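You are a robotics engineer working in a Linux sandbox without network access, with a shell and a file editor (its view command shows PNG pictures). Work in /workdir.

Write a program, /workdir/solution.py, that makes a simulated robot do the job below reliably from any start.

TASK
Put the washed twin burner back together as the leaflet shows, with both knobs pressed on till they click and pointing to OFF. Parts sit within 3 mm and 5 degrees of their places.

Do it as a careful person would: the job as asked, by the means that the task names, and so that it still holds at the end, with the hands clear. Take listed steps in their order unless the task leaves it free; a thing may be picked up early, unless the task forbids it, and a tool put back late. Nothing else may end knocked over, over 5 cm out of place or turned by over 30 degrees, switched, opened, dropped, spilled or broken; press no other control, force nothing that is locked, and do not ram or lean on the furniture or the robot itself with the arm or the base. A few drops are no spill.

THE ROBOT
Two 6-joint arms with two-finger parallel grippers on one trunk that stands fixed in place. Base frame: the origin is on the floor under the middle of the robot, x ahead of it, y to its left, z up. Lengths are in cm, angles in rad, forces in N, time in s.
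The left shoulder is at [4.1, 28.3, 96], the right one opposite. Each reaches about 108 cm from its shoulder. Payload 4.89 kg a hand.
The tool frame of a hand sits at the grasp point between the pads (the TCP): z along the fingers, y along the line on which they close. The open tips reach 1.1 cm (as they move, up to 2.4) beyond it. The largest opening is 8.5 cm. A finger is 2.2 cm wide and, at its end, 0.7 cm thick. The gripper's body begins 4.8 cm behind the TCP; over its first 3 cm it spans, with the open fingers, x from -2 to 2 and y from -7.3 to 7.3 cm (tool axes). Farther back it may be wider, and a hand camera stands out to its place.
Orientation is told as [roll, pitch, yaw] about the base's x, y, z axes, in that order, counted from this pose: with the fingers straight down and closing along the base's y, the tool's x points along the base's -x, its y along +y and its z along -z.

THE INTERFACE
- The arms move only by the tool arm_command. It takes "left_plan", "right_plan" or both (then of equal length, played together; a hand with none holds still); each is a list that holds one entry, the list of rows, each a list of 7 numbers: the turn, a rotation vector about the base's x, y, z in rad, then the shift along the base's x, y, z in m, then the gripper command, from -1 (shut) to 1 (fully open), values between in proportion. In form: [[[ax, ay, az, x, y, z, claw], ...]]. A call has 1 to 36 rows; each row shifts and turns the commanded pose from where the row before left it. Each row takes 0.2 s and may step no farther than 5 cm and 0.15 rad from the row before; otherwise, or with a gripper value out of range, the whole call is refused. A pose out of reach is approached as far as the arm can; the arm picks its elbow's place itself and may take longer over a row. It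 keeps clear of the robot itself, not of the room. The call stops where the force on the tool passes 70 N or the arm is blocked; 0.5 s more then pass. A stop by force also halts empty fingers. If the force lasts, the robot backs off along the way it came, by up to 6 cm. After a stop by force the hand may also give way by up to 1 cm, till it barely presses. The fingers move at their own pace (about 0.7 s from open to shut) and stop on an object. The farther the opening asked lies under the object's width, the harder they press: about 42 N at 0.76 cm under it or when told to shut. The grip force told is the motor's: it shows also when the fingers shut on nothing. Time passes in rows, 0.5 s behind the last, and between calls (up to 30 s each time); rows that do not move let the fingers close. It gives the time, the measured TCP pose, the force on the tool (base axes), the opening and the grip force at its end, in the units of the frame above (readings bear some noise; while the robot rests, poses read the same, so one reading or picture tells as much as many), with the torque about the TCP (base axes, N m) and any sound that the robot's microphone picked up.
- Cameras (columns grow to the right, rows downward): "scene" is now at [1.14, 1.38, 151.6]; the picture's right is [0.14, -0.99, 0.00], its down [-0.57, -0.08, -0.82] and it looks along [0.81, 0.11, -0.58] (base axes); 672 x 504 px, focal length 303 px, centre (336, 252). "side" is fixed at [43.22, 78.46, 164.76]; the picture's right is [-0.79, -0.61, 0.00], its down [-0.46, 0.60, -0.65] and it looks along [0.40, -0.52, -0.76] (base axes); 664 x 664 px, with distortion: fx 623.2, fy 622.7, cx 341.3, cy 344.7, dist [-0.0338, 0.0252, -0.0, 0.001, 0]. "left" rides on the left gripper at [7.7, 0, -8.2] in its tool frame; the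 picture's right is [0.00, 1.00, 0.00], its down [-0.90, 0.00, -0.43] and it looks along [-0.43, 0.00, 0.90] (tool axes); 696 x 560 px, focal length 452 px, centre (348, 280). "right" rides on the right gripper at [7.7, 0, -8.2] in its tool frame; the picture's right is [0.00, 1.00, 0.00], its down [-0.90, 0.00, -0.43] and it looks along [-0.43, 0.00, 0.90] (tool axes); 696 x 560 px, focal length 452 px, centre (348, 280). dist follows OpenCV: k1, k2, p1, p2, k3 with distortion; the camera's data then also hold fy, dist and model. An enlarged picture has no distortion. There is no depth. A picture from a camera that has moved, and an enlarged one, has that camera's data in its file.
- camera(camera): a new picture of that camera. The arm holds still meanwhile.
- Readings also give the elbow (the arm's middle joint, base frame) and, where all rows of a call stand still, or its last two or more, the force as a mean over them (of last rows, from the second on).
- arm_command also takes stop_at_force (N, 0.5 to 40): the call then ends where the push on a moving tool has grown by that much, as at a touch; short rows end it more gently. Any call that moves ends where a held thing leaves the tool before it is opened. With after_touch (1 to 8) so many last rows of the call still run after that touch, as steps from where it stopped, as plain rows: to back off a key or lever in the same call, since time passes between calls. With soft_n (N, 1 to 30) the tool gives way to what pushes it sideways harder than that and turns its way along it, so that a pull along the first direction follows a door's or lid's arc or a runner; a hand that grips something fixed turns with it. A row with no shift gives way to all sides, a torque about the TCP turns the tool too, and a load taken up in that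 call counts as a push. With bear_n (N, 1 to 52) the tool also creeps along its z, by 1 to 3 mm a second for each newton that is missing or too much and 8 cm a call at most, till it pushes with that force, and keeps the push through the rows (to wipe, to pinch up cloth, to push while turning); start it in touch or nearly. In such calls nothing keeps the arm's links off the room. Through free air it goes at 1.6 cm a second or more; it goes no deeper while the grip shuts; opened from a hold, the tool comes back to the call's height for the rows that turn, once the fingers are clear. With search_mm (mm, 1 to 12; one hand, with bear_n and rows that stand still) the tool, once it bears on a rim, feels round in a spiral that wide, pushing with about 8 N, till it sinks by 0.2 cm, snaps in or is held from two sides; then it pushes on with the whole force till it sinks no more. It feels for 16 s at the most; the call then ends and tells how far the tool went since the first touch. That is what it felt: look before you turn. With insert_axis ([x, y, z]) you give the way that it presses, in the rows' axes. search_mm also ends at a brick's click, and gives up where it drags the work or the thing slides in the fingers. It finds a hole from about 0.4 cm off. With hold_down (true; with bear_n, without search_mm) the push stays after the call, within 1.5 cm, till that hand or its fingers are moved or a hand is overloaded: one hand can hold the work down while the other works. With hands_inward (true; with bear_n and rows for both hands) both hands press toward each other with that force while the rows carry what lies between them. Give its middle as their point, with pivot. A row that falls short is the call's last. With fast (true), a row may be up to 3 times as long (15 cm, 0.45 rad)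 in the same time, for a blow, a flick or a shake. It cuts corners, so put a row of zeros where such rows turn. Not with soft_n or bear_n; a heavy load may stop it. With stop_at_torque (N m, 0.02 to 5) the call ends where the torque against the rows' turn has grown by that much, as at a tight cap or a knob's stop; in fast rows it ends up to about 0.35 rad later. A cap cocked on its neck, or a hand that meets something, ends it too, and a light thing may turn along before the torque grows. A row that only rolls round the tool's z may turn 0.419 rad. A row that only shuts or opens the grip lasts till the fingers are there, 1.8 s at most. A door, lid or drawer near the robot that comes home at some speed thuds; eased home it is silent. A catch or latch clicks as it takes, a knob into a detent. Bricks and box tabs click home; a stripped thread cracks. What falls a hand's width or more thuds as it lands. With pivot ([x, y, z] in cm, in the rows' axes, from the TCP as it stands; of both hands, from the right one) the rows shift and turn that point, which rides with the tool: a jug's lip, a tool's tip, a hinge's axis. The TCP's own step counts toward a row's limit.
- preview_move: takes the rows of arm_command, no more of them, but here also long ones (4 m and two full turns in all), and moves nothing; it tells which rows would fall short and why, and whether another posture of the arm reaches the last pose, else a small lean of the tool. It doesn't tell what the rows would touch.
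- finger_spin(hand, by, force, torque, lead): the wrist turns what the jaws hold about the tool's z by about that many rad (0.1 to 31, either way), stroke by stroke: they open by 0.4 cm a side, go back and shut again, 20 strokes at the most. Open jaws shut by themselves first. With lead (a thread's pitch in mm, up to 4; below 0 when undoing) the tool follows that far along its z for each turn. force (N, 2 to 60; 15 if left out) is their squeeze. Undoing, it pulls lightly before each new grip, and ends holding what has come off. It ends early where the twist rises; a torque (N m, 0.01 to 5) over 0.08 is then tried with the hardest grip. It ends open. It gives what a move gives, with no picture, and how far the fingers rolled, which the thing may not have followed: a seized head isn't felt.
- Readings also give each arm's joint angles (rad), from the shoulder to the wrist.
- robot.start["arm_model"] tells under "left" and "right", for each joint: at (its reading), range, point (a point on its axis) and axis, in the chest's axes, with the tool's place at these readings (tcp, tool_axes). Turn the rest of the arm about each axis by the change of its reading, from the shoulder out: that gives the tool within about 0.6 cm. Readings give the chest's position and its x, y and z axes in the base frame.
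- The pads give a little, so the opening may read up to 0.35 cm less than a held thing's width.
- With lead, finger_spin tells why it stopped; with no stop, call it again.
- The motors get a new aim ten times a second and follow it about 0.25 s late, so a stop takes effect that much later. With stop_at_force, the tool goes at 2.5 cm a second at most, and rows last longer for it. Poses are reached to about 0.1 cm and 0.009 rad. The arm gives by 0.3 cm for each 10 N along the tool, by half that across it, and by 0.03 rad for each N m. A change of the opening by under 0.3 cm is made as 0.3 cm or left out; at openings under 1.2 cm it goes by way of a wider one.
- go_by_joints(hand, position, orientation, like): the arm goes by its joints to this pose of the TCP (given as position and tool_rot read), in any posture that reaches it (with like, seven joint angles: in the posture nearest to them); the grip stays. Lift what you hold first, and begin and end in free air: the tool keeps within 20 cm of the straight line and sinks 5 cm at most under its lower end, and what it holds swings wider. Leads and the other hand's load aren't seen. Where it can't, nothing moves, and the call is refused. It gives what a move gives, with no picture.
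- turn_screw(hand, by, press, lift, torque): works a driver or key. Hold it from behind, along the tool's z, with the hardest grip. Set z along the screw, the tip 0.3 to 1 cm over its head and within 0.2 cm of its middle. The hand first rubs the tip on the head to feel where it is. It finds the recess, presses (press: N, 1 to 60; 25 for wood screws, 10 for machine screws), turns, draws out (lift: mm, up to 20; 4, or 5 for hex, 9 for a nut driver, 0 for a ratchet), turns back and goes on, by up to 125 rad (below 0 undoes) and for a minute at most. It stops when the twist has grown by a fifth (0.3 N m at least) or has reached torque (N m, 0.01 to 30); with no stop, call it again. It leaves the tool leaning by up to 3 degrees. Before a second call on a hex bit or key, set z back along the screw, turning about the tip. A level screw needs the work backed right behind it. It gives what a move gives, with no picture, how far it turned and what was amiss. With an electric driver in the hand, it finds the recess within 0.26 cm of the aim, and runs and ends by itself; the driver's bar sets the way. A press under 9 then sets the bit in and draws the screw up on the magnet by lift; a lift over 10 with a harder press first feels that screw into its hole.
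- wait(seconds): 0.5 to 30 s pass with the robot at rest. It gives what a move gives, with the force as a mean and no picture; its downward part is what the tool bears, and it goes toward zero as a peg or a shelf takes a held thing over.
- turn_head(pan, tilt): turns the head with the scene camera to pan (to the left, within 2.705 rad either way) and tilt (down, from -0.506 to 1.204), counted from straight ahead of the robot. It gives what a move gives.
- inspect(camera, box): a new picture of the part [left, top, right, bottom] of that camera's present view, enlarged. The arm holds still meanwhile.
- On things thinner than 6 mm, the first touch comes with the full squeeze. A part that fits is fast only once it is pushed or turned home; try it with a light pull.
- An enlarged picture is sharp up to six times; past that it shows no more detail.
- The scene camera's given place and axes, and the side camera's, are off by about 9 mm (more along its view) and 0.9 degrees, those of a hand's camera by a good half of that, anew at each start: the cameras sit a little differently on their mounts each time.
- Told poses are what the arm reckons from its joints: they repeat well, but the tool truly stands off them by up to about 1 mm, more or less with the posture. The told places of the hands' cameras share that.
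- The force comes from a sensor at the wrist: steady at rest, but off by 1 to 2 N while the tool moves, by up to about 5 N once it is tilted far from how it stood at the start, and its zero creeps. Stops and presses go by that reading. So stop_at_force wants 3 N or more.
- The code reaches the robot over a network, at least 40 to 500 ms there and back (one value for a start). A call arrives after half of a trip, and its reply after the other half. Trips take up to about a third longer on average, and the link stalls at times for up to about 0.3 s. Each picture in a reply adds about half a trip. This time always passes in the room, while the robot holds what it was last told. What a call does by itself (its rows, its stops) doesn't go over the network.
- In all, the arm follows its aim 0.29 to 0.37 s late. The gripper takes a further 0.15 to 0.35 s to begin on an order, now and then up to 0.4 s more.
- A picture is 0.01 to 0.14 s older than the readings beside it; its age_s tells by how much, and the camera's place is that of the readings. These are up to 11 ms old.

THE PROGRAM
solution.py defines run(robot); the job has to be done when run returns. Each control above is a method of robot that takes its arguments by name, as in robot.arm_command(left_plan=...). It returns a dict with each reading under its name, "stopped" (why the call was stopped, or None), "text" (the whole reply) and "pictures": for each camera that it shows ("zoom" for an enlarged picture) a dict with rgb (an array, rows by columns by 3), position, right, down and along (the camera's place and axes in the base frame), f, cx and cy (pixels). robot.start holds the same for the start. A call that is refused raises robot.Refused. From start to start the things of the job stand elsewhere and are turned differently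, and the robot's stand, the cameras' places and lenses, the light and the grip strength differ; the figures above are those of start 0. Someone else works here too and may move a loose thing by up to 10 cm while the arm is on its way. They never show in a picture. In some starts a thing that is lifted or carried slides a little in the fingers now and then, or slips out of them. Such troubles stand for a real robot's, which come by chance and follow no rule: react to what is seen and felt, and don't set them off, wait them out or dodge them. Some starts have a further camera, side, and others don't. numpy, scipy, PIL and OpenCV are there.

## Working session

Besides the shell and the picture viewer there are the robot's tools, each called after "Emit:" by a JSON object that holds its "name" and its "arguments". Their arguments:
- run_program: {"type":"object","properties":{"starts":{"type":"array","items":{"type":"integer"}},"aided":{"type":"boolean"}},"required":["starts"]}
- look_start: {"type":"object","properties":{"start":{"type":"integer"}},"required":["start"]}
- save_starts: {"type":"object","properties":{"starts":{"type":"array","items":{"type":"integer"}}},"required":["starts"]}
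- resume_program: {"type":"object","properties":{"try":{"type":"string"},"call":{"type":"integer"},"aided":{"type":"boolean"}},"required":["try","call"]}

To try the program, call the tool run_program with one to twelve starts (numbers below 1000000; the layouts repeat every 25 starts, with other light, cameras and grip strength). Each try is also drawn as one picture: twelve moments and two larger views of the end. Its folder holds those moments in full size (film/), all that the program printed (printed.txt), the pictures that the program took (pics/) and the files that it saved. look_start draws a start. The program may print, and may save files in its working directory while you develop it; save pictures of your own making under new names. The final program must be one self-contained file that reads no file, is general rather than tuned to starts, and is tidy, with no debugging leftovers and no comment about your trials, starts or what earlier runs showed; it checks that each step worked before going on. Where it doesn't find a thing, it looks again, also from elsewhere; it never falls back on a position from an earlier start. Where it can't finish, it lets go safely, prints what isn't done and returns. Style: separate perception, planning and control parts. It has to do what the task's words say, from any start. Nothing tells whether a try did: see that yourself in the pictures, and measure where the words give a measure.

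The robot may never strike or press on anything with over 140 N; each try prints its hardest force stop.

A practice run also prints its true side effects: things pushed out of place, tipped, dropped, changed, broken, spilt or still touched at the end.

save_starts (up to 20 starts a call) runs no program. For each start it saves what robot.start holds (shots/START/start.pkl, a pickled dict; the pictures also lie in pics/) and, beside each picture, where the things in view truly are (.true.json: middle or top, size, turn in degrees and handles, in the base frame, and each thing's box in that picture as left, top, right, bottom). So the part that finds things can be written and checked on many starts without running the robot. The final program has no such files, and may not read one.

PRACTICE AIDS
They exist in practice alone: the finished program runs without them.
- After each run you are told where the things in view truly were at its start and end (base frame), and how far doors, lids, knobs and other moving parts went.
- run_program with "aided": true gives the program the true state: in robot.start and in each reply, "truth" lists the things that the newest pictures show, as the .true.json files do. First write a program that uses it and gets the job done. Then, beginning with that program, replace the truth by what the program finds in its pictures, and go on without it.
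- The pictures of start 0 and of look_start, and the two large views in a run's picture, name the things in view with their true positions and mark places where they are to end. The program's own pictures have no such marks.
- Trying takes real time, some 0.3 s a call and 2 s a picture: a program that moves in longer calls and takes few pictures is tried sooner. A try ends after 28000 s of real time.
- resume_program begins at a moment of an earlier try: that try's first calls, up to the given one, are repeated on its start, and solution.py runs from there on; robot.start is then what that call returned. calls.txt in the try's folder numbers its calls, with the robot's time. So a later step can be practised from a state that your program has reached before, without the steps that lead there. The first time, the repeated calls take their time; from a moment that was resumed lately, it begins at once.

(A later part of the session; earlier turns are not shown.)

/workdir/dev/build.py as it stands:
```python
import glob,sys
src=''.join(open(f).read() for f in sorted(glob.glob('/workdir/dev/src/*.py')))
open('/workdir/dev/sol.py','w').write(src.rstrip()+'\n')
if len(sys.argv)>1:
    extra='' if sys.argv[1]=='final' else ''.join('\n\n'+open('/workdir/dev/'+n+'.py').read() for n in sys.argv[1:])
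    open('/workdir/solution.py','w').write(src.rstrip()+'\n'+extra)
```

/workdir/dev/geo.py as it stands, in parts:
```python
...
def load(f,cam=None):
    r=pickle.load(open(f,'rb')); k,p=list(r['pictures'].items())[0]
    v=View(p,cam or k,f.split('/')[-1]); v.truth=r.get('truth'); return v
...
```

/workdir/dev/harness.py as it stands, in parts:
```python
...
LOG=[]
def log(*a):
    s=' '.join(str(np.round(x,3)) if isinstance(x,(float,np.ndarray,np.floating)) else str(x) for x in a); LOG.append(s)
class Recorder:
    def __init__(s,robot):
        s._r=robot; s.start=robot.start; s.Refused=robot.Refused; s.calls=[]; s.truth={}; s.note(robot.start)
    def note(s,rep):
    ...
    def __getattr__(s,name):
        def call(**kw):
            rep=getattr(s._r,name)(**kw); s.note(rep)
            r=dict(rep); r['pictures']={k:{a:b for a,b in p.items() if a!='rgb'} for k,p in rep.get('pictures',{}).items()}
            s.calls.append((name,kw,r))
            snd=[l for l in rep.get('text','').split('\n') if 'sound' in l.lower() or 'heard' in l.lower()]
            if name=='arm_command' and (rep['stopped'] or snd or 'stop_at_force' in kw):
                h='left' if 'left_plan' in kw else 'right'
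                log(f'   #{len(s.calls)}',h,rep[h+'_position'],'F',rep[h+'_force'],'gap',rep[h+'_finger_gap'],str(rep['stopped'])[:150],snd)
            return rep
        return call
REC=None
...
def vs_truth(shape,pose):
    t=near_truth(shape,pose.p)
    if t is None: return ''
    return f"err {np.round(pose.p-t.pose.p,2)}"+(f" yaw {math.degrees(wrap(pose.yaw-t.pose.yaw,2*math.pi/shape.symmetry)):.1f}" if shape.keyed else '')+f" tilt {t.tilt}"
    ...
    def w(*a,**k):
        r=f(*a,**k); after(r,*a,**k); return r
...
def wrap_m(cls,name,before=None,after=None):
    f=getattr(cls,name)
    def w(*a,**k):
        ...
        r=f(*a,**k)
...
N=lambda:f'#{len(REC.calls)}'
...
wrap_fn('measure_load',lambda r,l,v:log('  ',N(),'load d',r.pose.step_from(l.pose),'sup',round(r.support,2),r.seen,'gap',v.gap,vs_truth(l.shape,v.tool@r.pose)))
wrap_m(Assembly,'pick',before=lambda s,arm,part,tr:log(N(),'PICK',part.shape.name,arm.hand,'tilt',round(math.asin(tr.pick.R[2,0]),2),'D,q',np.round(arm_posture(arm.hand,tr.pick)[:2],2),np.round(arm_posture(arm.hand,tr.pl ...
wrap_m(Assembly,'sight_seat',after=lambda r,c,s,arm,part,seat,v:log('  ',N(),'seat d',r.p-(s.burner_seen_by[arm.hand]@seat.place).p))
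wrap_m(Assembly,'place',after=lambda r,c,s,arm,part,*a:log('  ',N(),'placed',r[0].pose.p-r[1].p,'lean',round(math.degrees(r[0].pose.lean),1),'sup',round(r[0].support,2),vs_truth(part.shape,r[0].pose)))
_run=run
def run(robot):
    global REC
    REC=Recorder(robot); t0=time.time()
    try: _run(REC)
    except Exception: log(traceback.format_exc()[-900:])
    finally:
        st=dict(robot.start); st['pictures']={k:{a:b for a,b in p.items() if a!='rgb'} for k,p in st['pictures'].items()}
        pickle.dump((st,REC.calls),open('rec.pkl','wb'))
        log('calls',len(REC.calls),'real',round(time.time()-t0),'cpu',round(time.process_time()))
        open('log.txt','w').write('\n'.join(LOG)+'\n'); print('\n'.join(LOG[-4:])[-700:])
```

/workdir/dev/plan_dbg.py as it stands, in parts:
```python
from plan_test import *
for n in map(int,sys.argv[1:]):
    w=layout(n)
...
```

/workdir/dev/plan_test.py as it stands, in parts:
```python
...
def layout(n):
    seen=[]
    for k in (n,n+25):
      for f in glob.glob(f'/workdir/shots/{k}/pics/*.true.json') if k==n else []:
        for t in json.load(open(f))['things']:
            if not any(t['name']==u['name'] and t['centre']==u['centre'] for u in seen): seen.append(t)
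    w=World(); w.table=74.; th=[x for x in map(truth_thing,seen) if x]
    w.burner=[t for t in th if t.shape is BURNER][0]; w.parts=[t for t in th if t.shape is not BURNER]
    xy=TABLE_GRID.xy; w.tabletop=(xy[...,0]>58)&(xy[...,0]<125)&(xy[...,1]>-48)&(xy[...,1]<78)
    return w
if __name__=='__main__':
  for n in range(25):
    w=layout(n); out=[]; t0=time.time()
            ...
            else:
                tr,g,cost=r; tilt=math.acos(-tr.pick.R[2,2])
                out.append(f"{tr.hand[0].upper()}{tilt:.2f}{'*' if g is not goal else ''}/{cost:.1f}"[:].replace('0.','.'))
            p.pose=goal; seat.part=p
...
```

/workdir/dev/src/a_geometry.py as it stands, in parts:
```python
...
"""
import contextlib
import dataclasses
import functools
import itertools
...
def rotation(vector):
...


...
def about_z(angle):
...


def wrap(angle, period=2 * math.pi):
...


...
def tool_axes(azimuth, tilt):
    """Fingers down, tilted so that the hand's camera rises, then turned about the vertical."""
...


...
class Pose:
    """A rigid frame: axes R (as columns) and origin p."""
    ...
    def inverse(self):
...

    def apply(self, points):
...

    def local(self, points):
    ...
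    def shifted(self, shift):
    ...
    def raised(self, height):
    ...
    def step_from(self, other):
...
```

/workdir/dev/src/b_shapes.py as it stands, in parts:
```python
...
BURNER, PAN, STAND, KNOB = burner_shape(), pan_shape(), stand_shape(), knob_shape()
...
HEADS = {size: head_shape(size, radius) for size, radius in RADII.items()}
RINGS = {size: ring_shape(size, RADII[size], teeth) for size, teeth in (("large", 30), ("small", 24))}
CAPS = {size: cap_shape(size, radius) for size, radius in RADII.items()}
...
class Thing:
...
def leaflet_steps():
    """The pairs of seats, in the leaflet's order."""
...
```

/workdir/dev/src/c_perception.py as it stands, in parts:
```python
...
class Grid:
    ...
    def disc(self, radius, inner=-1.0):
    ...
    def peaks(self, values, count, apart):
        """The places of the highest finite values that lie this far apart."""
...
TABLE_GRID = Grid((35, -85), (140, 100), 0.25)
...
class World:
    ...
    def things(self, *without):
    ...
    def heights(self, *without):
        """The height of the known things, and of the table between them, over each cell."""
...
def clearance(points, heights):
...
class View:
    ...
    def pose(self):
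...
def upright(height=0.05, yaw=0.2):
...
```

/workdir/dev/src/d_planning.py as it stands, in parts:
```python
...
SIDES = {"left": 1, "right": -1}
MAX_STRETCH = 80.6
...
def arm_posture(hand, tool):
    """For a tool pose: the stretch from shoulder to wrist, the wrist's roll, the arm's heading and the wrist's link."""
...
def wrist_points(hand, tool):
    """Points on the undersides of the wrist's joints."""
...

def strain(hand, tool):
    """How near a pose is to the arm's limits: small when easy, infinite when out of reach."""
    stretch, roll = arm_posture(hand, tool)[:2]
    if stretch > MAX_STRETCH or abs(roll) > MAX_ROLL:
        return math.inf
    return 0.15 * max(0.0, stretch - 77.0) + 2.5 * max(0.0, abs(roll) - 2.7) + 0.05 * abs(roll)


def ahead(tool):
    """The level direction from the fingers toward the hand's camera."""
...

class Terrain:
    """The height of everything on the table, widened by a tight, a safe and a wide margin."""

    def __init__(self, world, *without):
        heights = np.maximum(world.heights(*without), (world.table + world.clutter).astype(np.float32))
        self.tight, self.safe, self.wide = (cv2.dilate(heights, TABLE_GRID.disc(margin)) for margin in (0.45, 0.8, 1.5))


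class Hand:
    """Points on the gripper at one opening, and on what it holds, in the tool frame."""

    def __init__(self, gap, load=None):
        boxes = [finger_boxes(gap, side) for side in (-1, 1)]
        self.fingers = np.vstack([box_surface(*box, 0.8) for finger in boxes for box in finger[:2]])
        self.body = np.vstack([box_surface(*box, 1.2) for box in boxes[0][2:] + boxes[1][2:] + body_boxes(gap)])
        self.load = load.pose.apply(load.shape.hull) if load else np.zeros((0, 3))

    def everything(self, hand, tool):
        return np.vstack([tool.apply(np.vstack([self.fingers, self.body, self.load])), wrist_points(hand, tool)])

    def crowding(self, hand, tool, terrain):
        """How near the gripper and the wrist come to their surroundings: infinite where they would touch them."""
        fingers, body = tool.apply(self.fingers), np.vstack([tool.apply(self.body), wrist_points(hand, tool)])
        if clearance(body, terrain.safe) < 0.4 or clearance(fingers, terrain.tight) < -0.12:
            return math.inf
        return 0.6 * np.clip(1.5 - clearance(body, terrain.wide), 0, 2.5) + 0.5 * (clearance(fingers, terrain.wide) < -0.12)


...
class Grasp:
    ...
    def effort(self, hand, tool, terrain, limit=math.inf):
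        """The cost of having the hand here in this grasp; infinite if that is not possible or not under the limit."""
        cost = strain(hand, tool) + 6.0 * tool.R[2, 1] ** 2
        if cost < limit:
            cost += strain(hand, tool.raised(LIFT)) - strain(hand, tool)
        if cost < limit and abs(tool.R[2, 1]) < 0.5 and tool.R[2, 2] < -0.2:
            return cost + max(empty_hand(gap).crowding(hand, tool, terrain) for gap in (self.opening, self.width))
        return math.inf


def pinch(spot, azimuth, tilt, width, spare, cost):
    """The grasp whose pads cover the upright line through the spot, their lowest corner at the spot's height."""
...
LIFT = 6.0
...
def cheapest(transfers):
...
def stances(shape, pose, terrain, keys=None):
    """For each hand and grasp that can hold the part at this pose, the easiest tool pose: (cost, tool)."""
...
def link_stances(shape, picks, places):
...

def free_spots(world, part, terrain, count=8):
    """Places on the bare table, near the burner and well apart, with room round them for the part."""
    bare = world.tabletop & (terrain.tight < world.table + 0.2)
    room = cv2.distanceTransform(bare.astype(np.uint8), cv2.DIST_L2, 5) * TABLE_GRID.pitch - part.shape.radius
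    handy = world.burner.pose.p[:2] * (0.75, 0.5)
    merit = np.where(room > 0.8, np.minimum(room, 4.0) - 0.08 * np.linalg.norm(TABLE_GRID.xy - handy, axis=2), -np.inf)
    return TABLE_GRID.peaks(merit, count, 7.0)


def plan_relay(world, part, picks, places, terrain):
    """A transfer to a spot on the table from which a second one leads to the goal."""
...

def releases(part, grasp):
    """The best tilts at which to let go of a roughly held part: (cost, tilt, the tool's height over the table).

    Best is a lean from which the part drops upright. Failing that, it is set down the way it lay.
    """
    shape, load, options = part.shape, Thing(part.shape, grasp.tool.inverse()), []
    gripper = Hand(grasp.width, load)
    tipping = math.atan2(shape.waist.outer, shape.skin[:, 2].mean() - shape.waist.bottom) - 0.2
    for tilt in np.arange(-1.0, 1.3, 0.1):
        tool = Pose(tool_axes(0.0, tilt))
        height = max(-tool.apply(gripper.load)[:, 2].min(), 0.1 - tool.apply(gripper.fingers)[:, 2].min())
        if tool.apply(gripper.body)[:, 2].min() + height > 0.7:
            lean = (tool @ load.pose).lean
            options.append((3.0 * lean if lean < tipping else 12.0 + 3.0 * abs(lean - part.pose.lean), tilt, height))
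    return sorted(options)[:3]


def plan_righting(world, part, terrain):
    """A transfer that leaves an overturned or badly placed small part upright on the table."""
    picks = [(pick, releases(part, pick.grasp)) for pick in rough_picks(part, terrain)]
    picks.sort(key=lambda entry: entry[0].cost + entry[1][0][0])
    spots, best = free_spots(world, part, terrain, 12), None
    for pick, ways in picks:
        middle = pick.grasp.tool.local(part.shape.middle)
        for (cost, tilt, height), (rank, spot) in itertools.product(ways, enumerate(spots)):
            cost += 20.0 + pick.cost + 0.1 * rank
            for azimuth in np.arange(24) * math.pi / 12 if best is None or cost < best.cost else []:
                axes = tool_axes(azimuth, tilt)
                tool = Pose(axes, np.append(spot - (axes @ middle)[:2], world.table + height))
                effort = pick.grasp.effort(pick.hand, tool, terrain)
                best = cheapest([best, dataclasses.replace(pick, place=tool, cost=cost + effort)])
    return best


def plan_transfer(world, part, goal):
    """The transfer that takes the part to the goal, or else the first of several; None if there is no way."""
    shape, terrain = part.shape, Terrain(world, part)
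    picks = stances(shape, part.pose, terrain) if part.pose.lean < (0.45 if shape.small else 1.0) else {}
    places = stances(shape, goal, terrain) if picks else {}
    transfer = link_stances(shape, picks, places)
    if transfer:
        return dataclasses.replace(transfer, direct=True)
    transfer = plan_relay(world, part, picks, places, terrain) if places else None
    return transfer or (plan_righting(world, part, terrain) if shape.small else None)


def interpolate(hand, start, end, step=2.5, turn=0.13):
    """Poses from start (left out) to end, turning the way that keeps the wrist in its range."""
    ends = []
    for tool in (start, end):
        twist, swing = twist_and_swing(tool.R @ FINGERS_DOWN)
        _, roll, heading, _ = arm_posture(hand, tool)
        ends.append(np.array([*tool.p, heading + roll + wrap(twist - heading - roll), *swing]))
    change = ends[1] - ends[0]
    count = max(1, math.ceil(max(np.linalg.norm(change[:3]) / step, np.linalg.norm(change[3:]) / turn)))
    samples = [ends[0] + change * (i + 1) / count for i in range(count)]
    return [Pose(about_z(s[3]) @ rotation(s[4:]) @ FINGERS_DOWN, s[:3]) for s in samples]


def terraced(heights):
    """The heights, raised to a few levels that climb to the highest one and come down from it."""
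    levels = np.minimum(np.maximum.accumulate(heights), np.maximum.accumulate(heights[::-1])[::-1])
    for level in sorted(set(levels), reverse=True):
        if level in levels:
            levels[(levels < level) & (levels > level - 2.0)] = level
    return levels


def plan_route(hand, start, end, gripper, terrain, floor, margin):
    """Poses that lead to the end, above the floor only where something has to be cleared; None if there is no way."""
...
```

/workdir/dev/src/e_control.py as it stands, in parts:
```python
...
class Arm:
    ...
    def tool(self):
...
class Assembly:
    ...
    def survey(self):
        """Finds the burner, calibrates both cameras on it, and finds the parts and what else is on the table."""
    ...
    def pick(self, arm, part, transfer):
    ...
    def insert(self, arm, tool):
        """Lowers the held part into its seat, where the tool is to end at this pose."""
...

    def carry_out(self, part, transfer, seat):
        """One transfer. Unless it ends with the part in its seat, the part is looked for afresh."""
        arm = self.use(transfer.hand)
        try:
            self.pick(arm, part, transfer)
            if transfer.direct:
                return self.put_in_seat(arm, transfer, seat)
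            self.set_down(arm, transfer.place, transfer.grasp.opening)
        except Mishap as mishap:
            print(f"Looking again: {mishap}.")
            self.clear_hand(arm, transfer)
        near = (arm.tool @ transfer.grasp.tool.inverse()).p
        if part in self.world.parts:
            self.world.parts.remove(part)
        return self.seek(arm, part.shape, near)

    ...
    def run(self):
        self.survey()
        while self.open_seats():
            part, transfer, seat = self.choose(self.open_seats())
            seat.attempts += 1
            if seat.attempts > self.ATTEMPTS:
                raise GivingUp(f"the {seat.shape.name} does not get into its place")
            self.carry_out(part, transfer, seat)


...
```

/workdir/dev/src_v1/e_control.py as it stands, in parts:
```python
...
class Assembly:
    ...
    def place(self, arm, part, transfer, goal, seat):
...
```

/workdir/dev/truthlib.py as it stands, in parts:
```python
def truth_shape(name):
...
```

```bash
cd /workdir/dev; python3 build.py; python3 - <<'E'
import json,glob
for n in (2,20):
  for t in json.load(open(glob.glob(f'/workdir/shots/{n}/pics/*scene.true.json')[0]))['things']:
    if 'leaf' in t['name'] or 'twin' in t['name']: print(t)
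s=open('plan_test.py').read()
s=s.replace("    return w\n","""    L=[t for t in seen if 'leaflet' in t['name']][0]
    loc=(xy-L['centre'][:2])@about_z(math.radians(L['yaw']))[:2,:2]
    w.clutter=30.*((np.abs(loc[...,0])<20)&(loc[...,1]>-7.5))
    return w
""")
s=s.replace("for n in range(25):","for n in map(int,sys.argv[1:]):").replace("tr,g,cost=r;","tr=r;cost=r.cost;").replace("'*' if g is not goal else ''","'' if r.direct else '*'")
open('plan_test.py','w').write(s)
E
(python3 plan_test.py $(seq 0 12) > /tmp/a.txt & python3 plan_test.py $(seq 13 24) > /tmp/b.txt; wait); cat /tmp/a.txt /tmp/b.txt
```

```text
{'name': 'twin burner', 'centre': [91.2, 14.2, 78.7], 'size': [44.0, 25.0, 9.4], 'yaw': -90.0, 'tilt': 0, 'foot_top_z': [74.0, 83.4], 'box': [265, 211, 378, 264]}
{'name': 'twin burner', 'centre': [86.6, 15.0, 78.7], 'size': [44.0, 25.0, 9.4], 'yaw': -90.0, 'tilt': 0, 'foot_top_z': [74.0, 83.4], 'box': [252, 247, 383, 308]}
import 0.5285770893096924
import 0.5331165790557861Traceback (most recent call last):
  File "/workdir/dev/plan_test.py", line 21, in <module>
    w=layout(n); out=[]; t0=time.time()
  File "/workdir/dev/plan_test.py", line 15, in layout
    L=[t for t in seen if 'leaflet' in t['name']][0]
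      ~~~~~~~~~~~~~~~~~~~~~~~~~~~~~~~~~~~~~~~~~~~^^^
IndexError: list index out of range
Traceback (most recent call last):
  File "/workdir/dev/plan_test.py", line 21, in <module>
    w=layout(n); out=[]; t0=time.time()
  File "/workdir/dev/plan_test.py", line 15, in layout
    L=[t for t in seen if 'leaflet' in t['name']][0]
      ~~~~~~~~~~~~~~~~~~~~~~~~~~~~~~~~~~~~~~~~~~~^^^
IndexError: list index out of range
```

```bash
cd /workdir/dev; python3 - <<'E'
import json,glob
for n in (2,20):
  for t in json.load(open(glob.glob(f'/workdir/shots/{n}/pics/*scene.true.json')[0]))['things']:
    if not any(k in t['name'] for k in ('burner','pan','ring')): print(t)
E
```

```text
(no output)
```

```bash
cd /workdir/dev; python3 - <<'E'
import json,glob
for n in (2,20):
  for t in json.load(open(glob.glob(f'/workdir/shots/{n}/pics/*scene.true.json')[0]))['things']:
    print(t['name'],t['centre'],t['size'],t['yaw'])
E
```

```text
twin burner [91.2, 14.2, 78.7] [44.0, 25.0, 9.4] -90.0
drip pan [76.4, 53.7, 75.0] [14.8, 14.8, 2.1] -107.0
large burner head [73.3, 34.9, 75.4] [5.8, 7.4, 2.8] 3.0
large flame ring [72.7, 11.8, 74.6] [5.8, 5.8, 1.3] -87.0
large burner cap [92.6, 58.8, 74.7] [5.8, 5.8, 1.5] -113.0
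round pan stand [109.6, 53.6, 76.4] [16.6, 16.6, 4.8] 69.0
drip pan [83.1, -30.7, 75.0] [14.8, 14.8, 2.1] -173.0
small burner head [71.5, -10.6, 75.4] [4.4, 6.7, 2.8] -114.0
small flame ring [73.2, 19.6, 74.6] [4.4, 4.4, 1.3] 166.0
small burner cap [88.6, -17.4, 74.7] [4.4, 4.4, 1.5] 68.0
round pan stand [108.4, -18.0, 76.4] [16.6, 16.6, 4.8] 90.0
burner knob [69.0, 26.3, 75.4] [3.6, 3.6, 2.8] -101.0
burner knob [72.9, 0.0, 75.4] [3.6, 3.6, 2.8] -152.0
twin burner [86.6, 15.0, 78.7] [44.0, 25.0, 9.4] -90.0
drip pan [75.0, 56.1, 75.0] [14.8, 14.8, 2.1] 162.0
large burner head [68.8, 40.9, 75.4] [5.8, 7.4, 2.8] -169.0
large flame ring [68.8, 11.4, 74.6] [5.8, 5.8, 1.3] 93.0
large burner cap [104.8, 27.6, 74.7] [5.8, 5.8, 1.5] 11.0
round pan stand [96.9, 59.9, 76.4] [16.6, 16.6, 4.8] 100.0
drip pan [69.0, -20.3, 75.0] [14.8, 14.8, 2.1] -62.0
small burner head [65.3, -4.7, 75.4] [4.4, 6.7, 2.8] 10.0
small flame ring [65.7, 18.7, 74.6] [4.4, 4.4, 1.3] 9.0
small burner cap [84.9, -15.6, 74.7] [4.4, 4.4, 1.5] -104.0
round pan stand [92.4, -29.6, 76.4] [16.6, 16.6, 4.8] -80.0
burner knob [67.8, 29.6, 75.4] [3.6, 3.6, 2.8] -105.0
burner knob [69.6, 3.3, 75.4] [3.6, 3.6, 2.8] -66.0
```

```bash
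cd /workdir/dev; python3 - <<'E'
s=open('plan_test.py').read()
a=s.index("    L=[t"); b=s.index("    return w\n")
s=s[:a]+"    b=w.burner.pose.p; w.clutter=30.*((np.abs(xy[...,1]-b[1])<20)&(xy[...,0]>max(b[0]+22.5,112)))\n"+s[b:]
open('plan_test.py','w').write(s)
E
(python3 plan_test.py $(seq 0 12) > /tmp/a.txt & python3 plan_test.py $(seq 13 24) > /tmp/b.txt; wait); cat /tmp/a.txt /tmp/b.txt
```

```text
import 0.44277262687683105
0 12 L.00/.0 R.00/.2 L.15/1.5 R.38/.8 L.45/.6 R.45/.7 L.45/.1 R.45/.2 L.45/.2 R.45/.2 R.45/.7 L.45/.7 3s
1 12 L.00/.0 L.00/.2 L.38/.6 L.45/.7 L.45/.7 L.45/.7 L.45/.1 R.60/.9 L.45/.2 R.45/.4 L.45/1.4 L.45/.8 2s
2 12 L.00/.0 R.24/2.5 L.76/3.6 L.45/.8 L.45/.7 L.45/.7 L.45/.2 R.52/.4 L.52/1.0 R.60/.8 L.45/.8 L.45/.8 2s
3 12 L.00/.0 L.00/.6 L.45/.3 L.45/.7 L.45/.7 L.45/.6 L.45/.1 R.52/.4 L.45/1.2 R.52/.4 L.45/.8 L.45/.7 2s
4 12 L.00/.0 L.00/.9 L.45/.1 L.45/.7 L.45/.6 L.45/.9 L.45/.1 L.45/.2 L.45/.6 R.45/.2 L.45/.8 L.45/.7 2s
5 12 L.00/.0 R.24/2.4 L.45/.2 L.45/.8 L.45/.7 L.45/.7 L.45/.2 R.52/.3 L.60/1.6 R.45/.3 L.45/1.3 R.45/.8 2s
6 12 R.00/.6 L.00/.0 L.45/.2 L.38/1.0 L.45/.6 L.45/.6 L.45/.1 L.76/1.3 R.45/.3 L.45/1.2 L.52/1.1 L.45/2.0 2s
7 12 L.00/.0 R.00*/7.4 L.45/2.2 L.52/.9 L.45/.7 L.52/.7 L.45/.2 R.60/.5 L.60/1.1 R.52/.4 L.15/2.2 R.38/.6 2s
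8 12 L.00/.0 R.00/.4 L.45/.2 R.38/1.0 L.45/.6 R.45/.7 L.45/.1 R.45/.2 L.45/1.2 R.45/.3 L.38/.3 L.52/.4 2s
9 12 L.00/.0 R.00/.1 L.45/.2 R.45/.7 L.45/.7 L.45/.8 L.45/1.2 R.45/.1 L.45/1.2 R.45/.2 L.45/.7 R.45/.7 3s
10 12 L.00/.0 L.00/.0 L.45/.2 L.45/1.6 L.45/.7 L.45/.6 L.45/.1 L.76/3.4 R.45/.6 L.45/.2 L.45/1.2 L.38/.7 3s
11 12 L.00/.0 L.12/1.6 L.45/.2 L.45/.8 L.45/.7 L.52/.8 L.45/.1 R.60/.5 L.45/.2 R.45/.3 L.45/.3 L.76/1.6 2s
12 12 R.00/.1 L.00/.0 L.38/.4 L.38/1.1 L.45/.7 L.45/.6 L.45/.1 L.45/.1 R.45/.2 L.45/.2 L.60/2.0 L.45/1.3 2s
import 0.46921348571777344
13 12 L.00/.0 R.00/.0 L.45/.2 R.15/1.9 L.45/.6 R.45/.6 L.45/.1 R.45/.2 L.45/.2 R.45/.2 R.45/.7 L.45/.2 3s
14 12 L.00/.0 R.00*/5.5 L.45/.2 R.52/1.3 L.45/.6 L.45/.7 L.45/.1 L.45/.3 L.45/.2 R.45/.2 L.45/.3 L.45/.2 3s
15 12 L.00/.0 R.00/.5 L.45/.2 R.45/1.9 L.45/.6 L.45/.7 L.45/.1 R.45/.2 L.52/1.3 R.52/.4 L.45/.8 R.45/.8 3s
16 12 L.00/.0 L.00/.2 L.45/.3 L.45/.7 L.45/.6 L.45/.6 L.45/.1 L.45/.2 L.45/.2 R.45/.8 L.45/.2 L.45/.3 2s
17 12 L.00/.0 R.00/.4 L.45/.3 R.45/.8 L.45/.6 L.45/.7 L.45/.1 R.45/.2 L.52/.3 R.45/.3 L.45/.8 R.45/.8 2s
18 12 R.00/.0 L.00/.0 L.45/.1 L.38/1.1 R.45/.7 L.45/.6 L.45/.2 R.68/1.0 R.45/1.2 L.45/.2 L.38/4.0 R.45*/6.2 5s
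19 12 L.00/.0 R.00/.2 L.45/.2 R.45/.7 L.45/.7 R.45/.7 L.45/.2 R.45/.2 L.45/.2 R.45/1.2 R.45/.8 R.45/.3 3s
20 12 L.00/.0 L.00/.0 L.45/.2 L.45/.7 L.45/1.0 L.45/.7 NONE R.45/.2 L.45/.2 R.45/.2 L.30/.8 R.45/.8 3s
21 12 L.00/.0 L.00/.1 L.76/3.6 L.68/1.4 L.45/.6 L.45/.7 L.45/.1 R.52/.5 L.45/.2 R.45/.6 L.45/.6 L.52/.8 2s
22 12 L.00/.0 L.00/.6 L.45/.2 L.52/.9 L.45/.7 L.45/.7 L.45/.2 R.68/.8 L.45/.2 R.45/.2 L.45/.3 L.52/1.1 2s
23 12 L.00/.0 R.00/.6 L.38/.9 R.60/1.7 L.45/.7 R.45/.7 L.45/.2 R.45/.3 L.45/.2 R.45/.3 L.45/.8 R.60/.7 2s
24 12 L.00/.0 R.00*/5.5 L.45/.1 L.38/1.6 L.45/.7 L.45/.7 L.52/.4 L.45/.2 L.45/.4 R.52/.6 L.45/.3 L.45/.3 2s
```

```bash
cd /workdir/dev; cat > plan_dbg.py <<'E'
from plan_test import *
from scipy.spatial import cKDTree
w=layout(20); cap=[p for p in w.parts if p.shape is CAPS['large']][0]
for early in (True,False):
  if not early:
    for step in leaflet_steps()[:3]:
      for seat in step:
        c=[p for p in w.parts if p.shape is seat.shape and p.pose.p[2]<75][0]; c.pose=w.burner.pose@seat.place
  T=Terrain(w,cap)
  pts=np.vstack([t.pose.apply(t.shape.skin) for t in w.things(cap)]); tree=cKDTree(pts)
  H=Hand(7.4); H2=Hand(5.8); out=[]
  for tilt in np.arange(0.2,0.6,0.03):
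    for az in np.arange(72)*math.pi/36:
      for extra in (0,0.5):
        g=pinch(cap.pose.p+(0,0,0.6),az,tilt,5.8,1.6,0); tool=g.tool.shifted(-extra*ahead(g.tool))
        if strain('left',tool.raised(3))==math.inf: continue
        B=np.vstack([tool.apply(H.body),tool.apply(H2.body)])
        if clearance(B,w.heights(cap))<0: continue
        out.append((round(tree.query(B)[0].min(),2),round(tilt,2),extra,np.round(arm_posture('left',tool)[:2],2).tolist(),round(clearance(B,T.safe),2),round(clearance(B,T.tight),2),round(clearance(wrist_points('left',tool),T.safe),1)))
  print(early); [print(o) for o in sorted(out)[::-1][:8]]
E
python3 plan_dbg.py
```

```text
import 0.30542826652526855
True
(np.float64(0.94), np.float64(0.38), 0, [80.3, 2.97], np.float64(0.63), np.float64(1.21), np.float64(9.4))
(np.float64(0.74), np.float64(0.41), 0, [80.26, -2.95], np.float64(0.51), np.float64(0.98), np.float64(8.9))
(np.float64(0.74), np.float64(0.41), 0, [79.71, 2.97], np.float64(0.51), np.float64(0.98), np.float64(8.8))
(np.float64(0.69), np.float64(0.35), 0.5, [80.4, 2.97], np.float64(-0.66), np.float64(0.74), np.float64(9.9))
(np.float64(0.64), np.float64(0.38), 0, [80.34, 2.88], np.float64(-0.76), np.float64(0.63), np.float64(9.5))
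(np.float64(0.57), np.float64(0.38), 0.5, [79.79, 2.97], np.float64(-0.76), np.float64(0.63), np.float64(9.4))
(np.float64(0.56), np.float64(0.38), 0.5, [80.33, -2.95], np.float64(-0.76), np.float64(0.63), np.float64(8.7))
(np.float64(0.54), np.float64(0.44), 0, [79.74, -2.95], np.float64(0.39), np.float64(0.39), np.float64(8.3))
False
(np.float64(0.52), np.float64(0.35), 0.5, [80.4, 2.97], np.float64(-0.66), np.float64(0.51), np.float64(6.8))
(np.float64(0.31), np.float64(0.38), 0.5, [79.79, 2.97], np.float64(-0.76), np.float64(0.28), np.float64(6.3))
(np.float64(0.3), np.float64(0.38), 0.5, [80.33, -2.95], np.float64(-0.76), np.float64(0.28), np.float64(6.3))
(np.float64(0.29), np.float64(0.44), 0.5, [79.27, -2.95], np.float64(-1.35), np.float64(-0.96), np.float64(5.2))
(np.float64(0.29), np.float64(0.38), 0, [80.34, 2.88], np.float64(-0.76), np.float64(0.28), np.float64(6.4))
(np.float64(0.29), np.float64(0.38), 0, [80.3, 2.97], np.float64(0.28), np.float64(0.28), np.float64(6.3))
(np.float64(0.29), np.float64(0.35), 0.5, [80.44, 2.88], np.float64(-1.74), np.float64(-0.66), np.float64(6.9))
(np.float64(0.18), np.float64(0.38), 0, [80.44, 2.79], np.float64(-1.83), np.float64(-0.76), np.float64(6.5))
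```

```bash
cd /workdir/dev; python3 - <<'E'
p='src/d_planning.py'; s=open(p).read()
a=s.index('class Terrain'); b=s.index('class Hand')
s=s[:a]+'''class Terrain:
    """The height of everything on the table, widened by a tight, a safe and a wide margin; smaller ones if bold."""

    def __init__(self, world, *without, bold=False):
        heights = np.maximum(world.heights(*without), (world.table + world.clutter).astype(np.float32))
        self.tight, self.safe, self.wide = (cv2.dilate(heights, TABLE_GRID.disc(margin))
                                            for margin in ((0.2, 0.3, 0.8) if bold else (0.45, 0.8, 1.5)))
        self.headroom = 0.05 if bold else 0.4


'''+s[b:]
s=s.replace("clearance(body, terrain.safe) < 0.4 or","clearance(body, terrain.safe) < terrain.headroom or")
a=s.index('def plan_transfer'); b=s.index('def interpolate')
s=s[:a]+'''def plan_transfer(world, part, goal):
    """The transfer that takes the part to the goal, or else the first of several; None if there is no way."""
    shape = part.shape
    for bold in (False, True):
        terrain = Terrain(world, part, bold=bold)
        picks = stances(shape, part.pose, terrain) if part.pose.lean < (0.45 if shape.small else 1.0) else {}
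        places = stances(shape, goal, terrain) if picks else {}
        transfer = link_stances(shape, picks, places)
        if transfer:
            return dataclasses.replace(transfer, direct=True)
        transfer = plan_relay(world, part, picks, places, terrain) if places else None
        transfer = transfer or (plan_righting(world, part, terrain) if shape.small else None)
        if transfer:
            return transfer
    return None


def plan_early_move(world, steps):
    """A part that the steps before its own would put out of reach, and a transfer to open table; else None."""
    later = copy.copy(world)
    for step in steps:
        seated = [Thing(seat.shape, world.burner.pose @ seat.place) for seat in step]
        for part, goal in itertools.product(world.parts, seated):
            if part.shape is goal.shape and not stances(part.shape, part.pose, Terrain(later, part)):
                now = Terrain(world, part)
                transfer = plan_relay(world, part, *(stances(part.shape, end.pose, now) for end in (part, goal)), now)
                if transfer:
                    return part, transfer
        later.parts = [part for part in later.parts if all(part.shape is not seat.shape for seat in step)] + seated
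    return None


'''+s[b:]
open(p,'w').write(s)
p='src/a_geometry.py'; s=open(p).read()
s=s.replace("import contextlib\n","import contextlib\nimport copy\n")
open(p,'w').write(s)
p='src/e_control.py'; s=open(p).read()
s=s.replace('''        self.survey()
        while''','''        self.survey()
        for _ in range(3):
            early = plan_early_move(self.world, self.steps)
            if not early:
                break
            self.carry_out(*early)
        while''')
s=s.replace("def carry_out(self, part, transfer, seat):","def carry_out(self, part, transfer, seat=None):")
open(p,'w').write(s)

s=open('harness.py').read()
a=s.index("wrap_m(Assembly,'pick'"); b=s.index('_run=run')
s=s[:a]+'''def raw_truth(shape): return [(t['centre'],t['yaw'],t['tilt']) for t in REC.seen or [] if truth_shape(t['name']) is shape]
wrap_m(Assembly,'carry_out',before=lambda s,part,tr,seat=None:log(N(),'PICK',part.shape.name,tr.hand,'tilt',round(math.asin(tr.pick.R[2,0]),2),round(math.asin(tr.place.R[2,0]),2),'D,q',np.round(arm_posture(tr.hand,tr.pick)[:2],2),np.round(arm_posture(tr.hand,tr.place)[:2],2),'cost',round(tr.cost,1),'' if tr.direct else 'RELAY','at',part.pose.p.round(1)))
wrap_m(Assembly,'sight_seat',after=lambda r,c,s,arm,seat,v:log('  ',N(),'seat d',r.p-(s.burner_seen_by[arm.hand]@seat.place).p))
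wrap_m(Search,'run',before=lambda *a,**k:time.process_time(),after=lambda r,c,s,*a,**k:log('  ',N(),'search',s.shape.name,'merit',round(r.support,2),r.seen,'mid',r.pose.apply(s.shape.middle).round(2),'lean',round(math.degrees(r.pose.lean)),'cpu',round(time.process_time()-c),raw_truth(s.shape) if k.get('leaning',True) else ''))
wrap_m(Arm,'settle',before=lambda *a:len(REC.calls),after=lambda r,c,s,tool:log('  ',N(),'settle n',len(REC.calls)-c,'err',(s.tool.apply(s.load.middle)-tool.apply(s.load.middle)),'rot',s.tool.step_from(tool)[3:]))
wrap_m(Arm,'feel_down',after=lambda r,c,s,h,**k:log('  ',N(),'down left',round(r,2),'F',s.reading[s.hand+'_force'],(s.reading['stopped'] or '')[:20],s.sounds[-1:] if k else ''))
wrap_m(Arm,'feel_round',before=lambda s:s.tool.p,after=lambda r,c,s:log('  ',N(),'ROUND',s.tool.p-c,[l for l in s.reading['text'].splitlines() if ':' not in l[:22] or 'stop' in l][:3]))
def _holds(r,c,s,part,b):
    o=(b@s.place).inverse()@part.pose
    if part.shape is s.shape and np.linalg.norm(o.p)<2: log('  ',N(),'holds',r,o.p,'lean',round(math.degrees(o.lean),1),'yaw',round(math.degrees(wrap(o.yaw,2*math.pi/s.shape.symmetry)),1) if s.shape.keyed else '',vs_truth(part.shape,part.pose))
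wrap_m(Seat,'holds',after=_holds)
def print(*a):
    log(N(),'SAY',*a,'| tcp',*[REC.last.get(h+'_position') for h in SIDES])
'''+s[b:]
s=s.replace("print('\\n'.join(LOG[-4:])[-700:])","sys.stdout.write('\\n'.join([l[:110] for l in LOG if 'SAY' in l][-4:]+LOG[-2:-1]*('Traceback' in LOG[-2])+LOG[-1:])[-900:])")
a=s.index("            snd=["); b=s.index("            return rep")
s=s[:a]+"""            if 'left_position' in rep: s.last=rep
            snd=[l for l in rep.get('text','').split('\\n') if 'heard' in l.lower()]
            if name=='arm_command' and ((rep['stopped'] and 'stop_at_force' not in kw) or snd): log(f'   #{len(s.calls)}',str(rep['stopped'])[:150],snd)
"""+s[b:]
s=s.replace("s.calls=[];","s.calls=[]; s.last=robot.start;")
open('harness.py','w').write(s)
E
python3 build.py truthlib harness; python3 -c "
import sys; sys.path.insert(0,'/workdir'); import solution"; python3 - <<'E'
import sys; sys.path.insert(0,'/workdir/dev')
from plan_test import *
for n in (20,6,10,2):
    t0=time.time(); w=layout(n); r=plan_early_move(w,leaflet_steps()); print(n,r and (r[0].shape.name,r[1].place.p,r[1].cost),time.time()-t0)
w=layout(2)
for shape,lean in ((CAPS['small'],180),(HEADS['large'],180),(KNOB,131),(RINGS['small'],180),(HEADS['small'],67)):
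    p=[p for p in w.parts if p.shape is shape][0]; old=p.pose
    P=Pose(p.pose.R@rotation([math.radians(lean),0,0] if lean!=67 else [0,-math.radians(lean),0]),p.pose.p); p.pose=P.raised(74-P.apply(shape.hull)[:,2].min())
    t0=time.time(); tr=plan_transfer(w,p,w.burner.pose@[s for st in leaflet_steps() for s in st if s.shape is shape][0].place)
    print(shape.name,tr and (tr.hand,round(tr.cost,1),[round(math.asin(t.R[2,0]),2) for t in (tr.pick,tr.place)],tr.place.p.round(1),round((tr.place@tr.grasp.tool.inverse()).lean,2)),time.time()-t0)
    if tr:
        t0=time.time(); H=Hand(tr.grasp.width,Thing(shape,tr.grasp.tool.inverse())); R=plan_route(tr.hand,tr.pick,tr.place.raised(1),H,Terrain(w,p),75,1.0)
        print('   route',len(R),[round(t.p[2]) for t in R],max(np.abs(b.step_from(a)[3:]).max() for a,b in zip(R,R[1:])),time.time()-t0)
    p.pose=old
E
df -h /workdir | tail -1; du -sh /workdir/runs
```

```text
import 0.2865324020385742
20 None 1.6042563915252686
6 None 1.3213887214660645
10 None 1.39886474609375
2 None 1.4076628684997559
small burner cap ('right', np.float64(24.1), [-0.75, 1.1], array([64.1,  6.7, 76.6]), 1.29) 0.27507472038269043
   route 37 [77, 78, 79, 79, 79, 79, 79, 79, 79, 79, 79, 79, 79, 79, 79, 79, 79, 79, 79, 79, 79, 79, 79, 79, 79, 79, 79, 79, 79, 79, 79, 79, 79, 79, 79, 79, 78] 0.10884323466491046 0.03409099578857422
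large burner head ('left', np.float64(32.6), [0.9, 0.9], array([64.7,  3.5, 76.5]), 3.14) 0.19820952415466309
   route 43 [77, 79, 81, 83, 83, 83, 83, 83, 83, 83, 83, 83, 83, 83, 83, 83, 83, 83, 83, 83, 83, 83, 83, 83, 83, 81, 81, 81, 81, 81, 81, 78, 78, 78, 78, 78, 78, 78, 78, 78, 78, 78, 78] 0.1268272589782554 0.042901039123535156
knob ('right', np.float64(21.8), [-0.75, 1.1], array([64.9,  6.3, 76.1]), 0.44) 0.2889068126678467
   route 25 [77, 80, 80, 80, 80, 80, 80, 80, 80, 80, 80, 80, 80, 80, 80, 80, 80, 80, 80, 78, 78, 78, 78, 78, 77] 0.10883386091381417 0.013766765594482422
small flame ring ('right', np.float64(32.0), [-0.3, -0.3], array([65.5,  4.9, 76.6]), 3.14) 0.45949387550354004
   route 12 [77, 79, 79, 79, 79, 79, 79, 79, 79, 79, 79, 78] 0.014959965017094347 0.01130819320678711
small burner head ('left', np.float64(20.1), [-0.75, 0.4], array([67.5, -8.5, 77.2]), 0.02) 0.26221537590026855
   route 16 [78, 79, 79, 79, 79, 79, 79, 79, 79, 79, 79, 79, 79, 79, 79, 78] 0.10454761361180917 0.012549638748168945
/dev/vda        252G  2.4G   79G   3% /
731M	/workdir/runs
```

```bash
cd /workdir/dev; python3 - <<'E'
p='src/d_planning.py'; s=open(p).read()
s=s.replace('''        self.tight, self.safe, self.wide = (cv2''','''        reached = np.maximum.accumulate(cv2.dilate(world.tabletop.astype(np.uint8), TABLE_GRID.disc(2.0)), axis=0) > 0
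        heights[~reached & reached[-1]] -= 20.0
        self.tight, self.safe, self.wide = (cv2''')
s=s.replace('''    """The height of everything on the table, widened by a tight, a safe and a wide margin; smaller ones if bold."""''',
'''    """The height of everything on the table, widened by a tight, a safe and a wide margin; smaller ones if bold.

    In front of the table's edge there is room below its top.
    """''')
s=s.replace("def free_spots(world, part, terrain, count=8):","def free_spots(world, part, terrain, count=8, apart=7.0):").replace("return TABLE_GRID.peaks(merit, count, 7.0)","return TABLE_GRID.peaks(merit, count, apart)")
a=s.index('def releases'); b=s.index('def plan_transfer')
s=s[:a]+'''def releases(part, grasp):
    """The best ways to let go of a roughly held part: (cost, the tool's tilt, its height over the table).

    Best is a lean from which the part drops upright. Failing that, it is set down the way it lay.
    """
    shape, load, righting, keeping = part.shape, Thing(part.shape, grasp.tool.inverse()), [], []
    gripper = Hand(grasp.width, load)
    tipping = math.atan2(shape.waist.outer, shape.skin[:, 2].mean() - shape.waist.bottom)
    for tilt in np.arange(-1.15, 1.36, 0.1):
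        tool = Pose(tool_axes(0.0, tilt))
        height = max(-tool.apply(gripper.load)[:, 2].min(), 0.1 - tool.apply(gripper.fingers)[:, 2].min())
        lean = (tool @ load.pose).lean
        if lean < tipping - 0.12:
            risk = 2.0 * lean + 12.0 * max(0.0, lean - tipping + 0.4) + 0.5 * tilt ** 2
            righting += [(risk + 1.2 * fall, tilt, height + fall) for fall in (0.0, 0.7, 1.4, 2.1)]
        keeping.append((16.0 + 5.0 * abs(lean - part.pose.lean) + abs(tilt - 0.45), tilt, height))
    return sorted(righting)[:14] + [min(keeping)]


def plan_righting(world, part, terrain):
    """A transfer that leaves an overturned or badly placed small part upright on the table."""
    options = [(pick.cost + cost, pick, tilt, height)
               for pick in rough_picks(part, terrain) for cost, tilt, height in releases(part, pick.grasp)]
    spots, best = free_spots(world, part, terrain, 14, 10.0), None
    for (cost, pick, tilt, height), (rank, spot) in itertools.product(sorted(options, key=lambda o: o[0]), enumerate(spots)):
        cost += 20.0 + 0.1 * rank
        for azimuth in np.arange(24) * math.pi / 12 if best is None or cost + 0.3 < best.cost else []:
            axes = tool_axes(azimuth, tilt)
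            tool = Pose(axes, np.append(spot - (axes @ pick.grasp.tool.local(part.shape.middle))[:2], world.table + height))
            effort = pick.grasp.effort(pick.hand, tool, terrain)
            best = cheapest([best, dataclasses.replace(pick, place=tool, cost=cost + effort)])
    return best


'''+s[b:]
s=s.replace('''                now = Terrain(world, part)
                transfer = plan_relay(world, part, *(stances(part.shape, end.pose, now) for end in (part, goal)), now)
''','''                picks = stances(part.shape, part.pose, Terrain(world, part, bold=True))
                terrain = Terrain(world, part)
                transfer = plan_relay(world, part, picks, stances(part.shape, goal.pose, terrain), terrain)
''')
open(p,'w').write(s)
E
python3 build.py truthlib harness; cat > t9.py <<'E'
from plan_test import *
for n in (20,6,10,2):
    t0=time.time(); w=layout(n); r=plan_early_move(w,leaflet_steps()); print(n,r and (r[0].shape.name,r[1].place.p,r[1].cost,math.asin(r[1].pick.R[2,0]),arm_posture('left',r[1].pick)[:2]),time.time()-t0)
w=layout(2); w.parts=[p for p in w.parts if p.shape is not PAN]; w.tabletop&=TABLE_GRID.xy[...,0]>64
for shape,lean in ((CAPS['small'],180),(CAPS['large'],180),(HEADS['large'],180),(HEADS['small'],180),(KNOB,131),(RINGS['small'],180),(RINGS['large'],180),(HEADS['small'],67)):
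    p=[p for p in w.parts if p.shape is shape][0]; old=p.pose
    P=Pose(p.pose.R@rotation([math.radians(lean),0,0] if lean!=67 else [0,-math.radians(lean),0]),p.pose.p); p.pose=P.raised(74-P.apply(shape.hull)[:,2].min())
    for k in range(2):
      t0=time.time(); tr=plan_transfer(w,p,w.burner.pose@[s for st in leaflet_steps() for s in st if s.shape is shape][0].place)
      if not tr: print(shape.name,None); break
      end=tr.place@tr.grasp.tool.inverse()
      print(shape.name,(tr.hand,round(tr.cost,1),[round(math.asin(t.R[2,0]),2) for t in (tr.pick,tr.place)],tr.place.p.round(1),tr.place.R[:,2].round(1),'lean',round(end.lean,2),'fall',round(end.apply(shape.hull)[:,2].min()-74,1)),round(time.time()-t0,1))
      if end.lean<2: break
      p.pose=end
    p.pose=old
E
python3 t9.py | sed 's/np.float64//g'
```

```text
import 0.31584787368774414
20 ('large burner cap', array([63.0746608 ,  5.94275354, 76.8384292 ]), (7.5460369581954945), 0.45, (78.98807541464781, 2.9039359372508997)) 1.1214282512664795
6 None 1.3764796257019043
10 None 1.4601707458496094
2 None 1.4234952926635742
small burner cap ('right', (22.9), [1.05, -1.15], array([66.3,  3.7, 76.4]), array([ 0.8,  0.5, -0.4]), 'lean', 0.94, 'fall', (0.0)) 0.3
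large burner cap ('left', (22.8), [1.05, -1.15], array([ 68.7, -19.8,  76.9]), array([ 0.9,  0. , -0.4]), 'lean', 0.94, 'fall', (0.0)) 0.2
large burner head ('left', (23.6), [1.05, -1.15], array([ 70.6, -21.2,  77.4]), array([ 0.9,  0. , -0.4]), 'lean', 0.94, 'fall', (0.0)) 0.2
small burner head ('right', (22.7), [1.05, -1.15], array([ 70.4, -14.2,  78.7]), array([ 0.9,  0. , -0.4]), 'lean', 0.94, 'fall', (-0.0)) 0.3
knob ('left', (21.6), [0.9, -1.05], array([66.6,  5.5, 76.2]), array([ 0.8, -0.2, -0.5]), 'lean', 0.34, 'fall', (0.2)) 0.3
small flame ring ('left', (26.2), [-0.75, 1.35], array([ 68.2, -19.8,  76.2]), array([ 0.9,  0.3, -0.2]), 'lean', 1.04, 'fall', (0.0)) 0.5
large flame ring ('left', (22.8), [1.05, -1.15], array([68.9,  9.6, 77.2]), array([ 0.9, -0.2, -0.4]), 'lean', 0.94, 'fall', (0.0)) 0.5
small burner head ('left', (20.3), [-0.75, 0.45], array([ 71.7, -15. ,  77.2]), array([ 0.3,  0.3, -0.9]), 'lean', 0.03, 'fall', (0.0)) 0.3
```

```bash
cd /workdir/dev; python3 - <<'E'
import pickle
s=pickle.load(open('/workdir/shots/20/start.pkl','rb'))
for j in s['arm_model']['left']['joints'] if 'joints' in s['arm_model']['left'] else s['arm_model']['left'].items(): print(j)
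E
grep -h "PICK" ../runs/00[78]*/log.txt | cut -c1-120 | sort -t'[' -k2 | tail -8
```

```text
('at', [0.09844, 0.08151, 0.0, 1.71496, 1.79734, 1.57027, 0.09791])
('range', [[-2.96706, 2.96706], [-1.65806, 1.95477], [0.0, 0.0], [0.03491, 2.86234], [-1.15192, 4.76475], [-2.96706, 2.96706], [-3.05433, 3.05433]])
('point', [[6.0, 42.0, 0.0], [4.64, 28.27, 0.0], [4.64, 28.27, 0.0], [9.38, 40.96, 42.36], [47.4, 37.21, 33.58], [46.15, 24.57, 33.58], [56.11, 23.58, 23.59]])
('axis', [[0.0, 0.0, -1.0], [0.0982, 0.9952, 0.0], [0.0, 0.0, 0.0], [0.0982, 0.9952, 0.0], [-0.0982, -0.9952, 0.0], [0.9952, -0.0982, 0.0007], [-0.0006, 0.0006, 1.0]])
('slides', [False, False, False, False, False, False, False])
('tcp', [56.12, 23.58, 9.38])
('tool_axes', [[-1.0, 0.0004, -0.0006], [0.0004, 1.0, -0.0006], [0.0006, -0.0006, -1.0]])
#258 PICK knob right tilt 0.45 D,q [75.99  2.09] [75.96  2.08] cost 1.3
#312 PICK large burner cap left tilt 0.45 D,q [76.02  1.48] [75.12  1.76] cost 0.2
#235 PICK knob right tilt 0.45 D,q [76.27  1.85] [73.33  2.4 ] cost 0.7
#139 PICK small flame ring right tilt 0.45 D,q [76.29  1.28] [76.04 -2.17] cost 0.7
#51 PICK drip pan left tilt 0.0 D,q [76.31  1.24] [78.84  1.4 ] cost 0.6
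#206 PICK large burner cap left tilt 0.45 D,q [76.36  0.9 ] [75.21  1.62] cost 0.1
#116 PICK small flame ring right tilt 0.45 D,q [76.4   1.27] [76.04 -2.17] cost 0.7
#238 PICK pan stand left tilt 0.45 D,q [76.54  1.97] [65.26  2.24] cost 0.2
```

```bash
cd /workdir/dev; python3 - <<'E'
p='src/d_planning.py'; s=open(p).read()
s=s.replace('''def strain(hand, tool):''','''def strain(hand, tool, slack=0.0):''').replace("if stretch > MAX_STRETCH or abs(roll)","if stretch > MAX_STRETCH + slack or abs(roll)")
s=s.replace("cost += strain(hand, tool.raised(LIFT)) - strain(hand, tool)","cost += strain(hand, tool.raised(LIFT - 1.0), slack=0.4) - strain(hand, tool)")
s=s.replace("def free_spots(world, part, terrain, count=8, apart=7.0):","def free_spots(world, part, terrain, count=8, apart=7.0, least_room=0.8):").replace("np.where(room > 0.8,","np.where(room > least_room,")
s=s.replace("free_spots(world, part, terrain, 14, 10.0), None","free_spots(world, part, terrain, count=14, apart=10.0, least_room=2.0), None")
s=s.replace('''                picks = stances(part.shape, part.pose, Terrain(world, part, bold=True))
                terrain = Terrain(world, part)
''','''                terrain, bold = Terrain(world, part), Terrain(world, part, bold=True)
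                picks = stances(part.shape, part.pose, terrain) or stances(part.shape, part.pose, bold)
''')
open(p,'w').write(s)
E
python3 build.py truthlib harness; python3 t9.py | sed 's/np.float64//g' | head -3
```

```text
import 0.3241391181945801
20 ('large burner cap', array([63.0746608 ,  5.94275354, 76.8384292 ]), (7.53863491906562), 0.45, (78.98807541464781, 2.9039359372508997)) 1.2111027240753174
6 None 1.397984504699707
```

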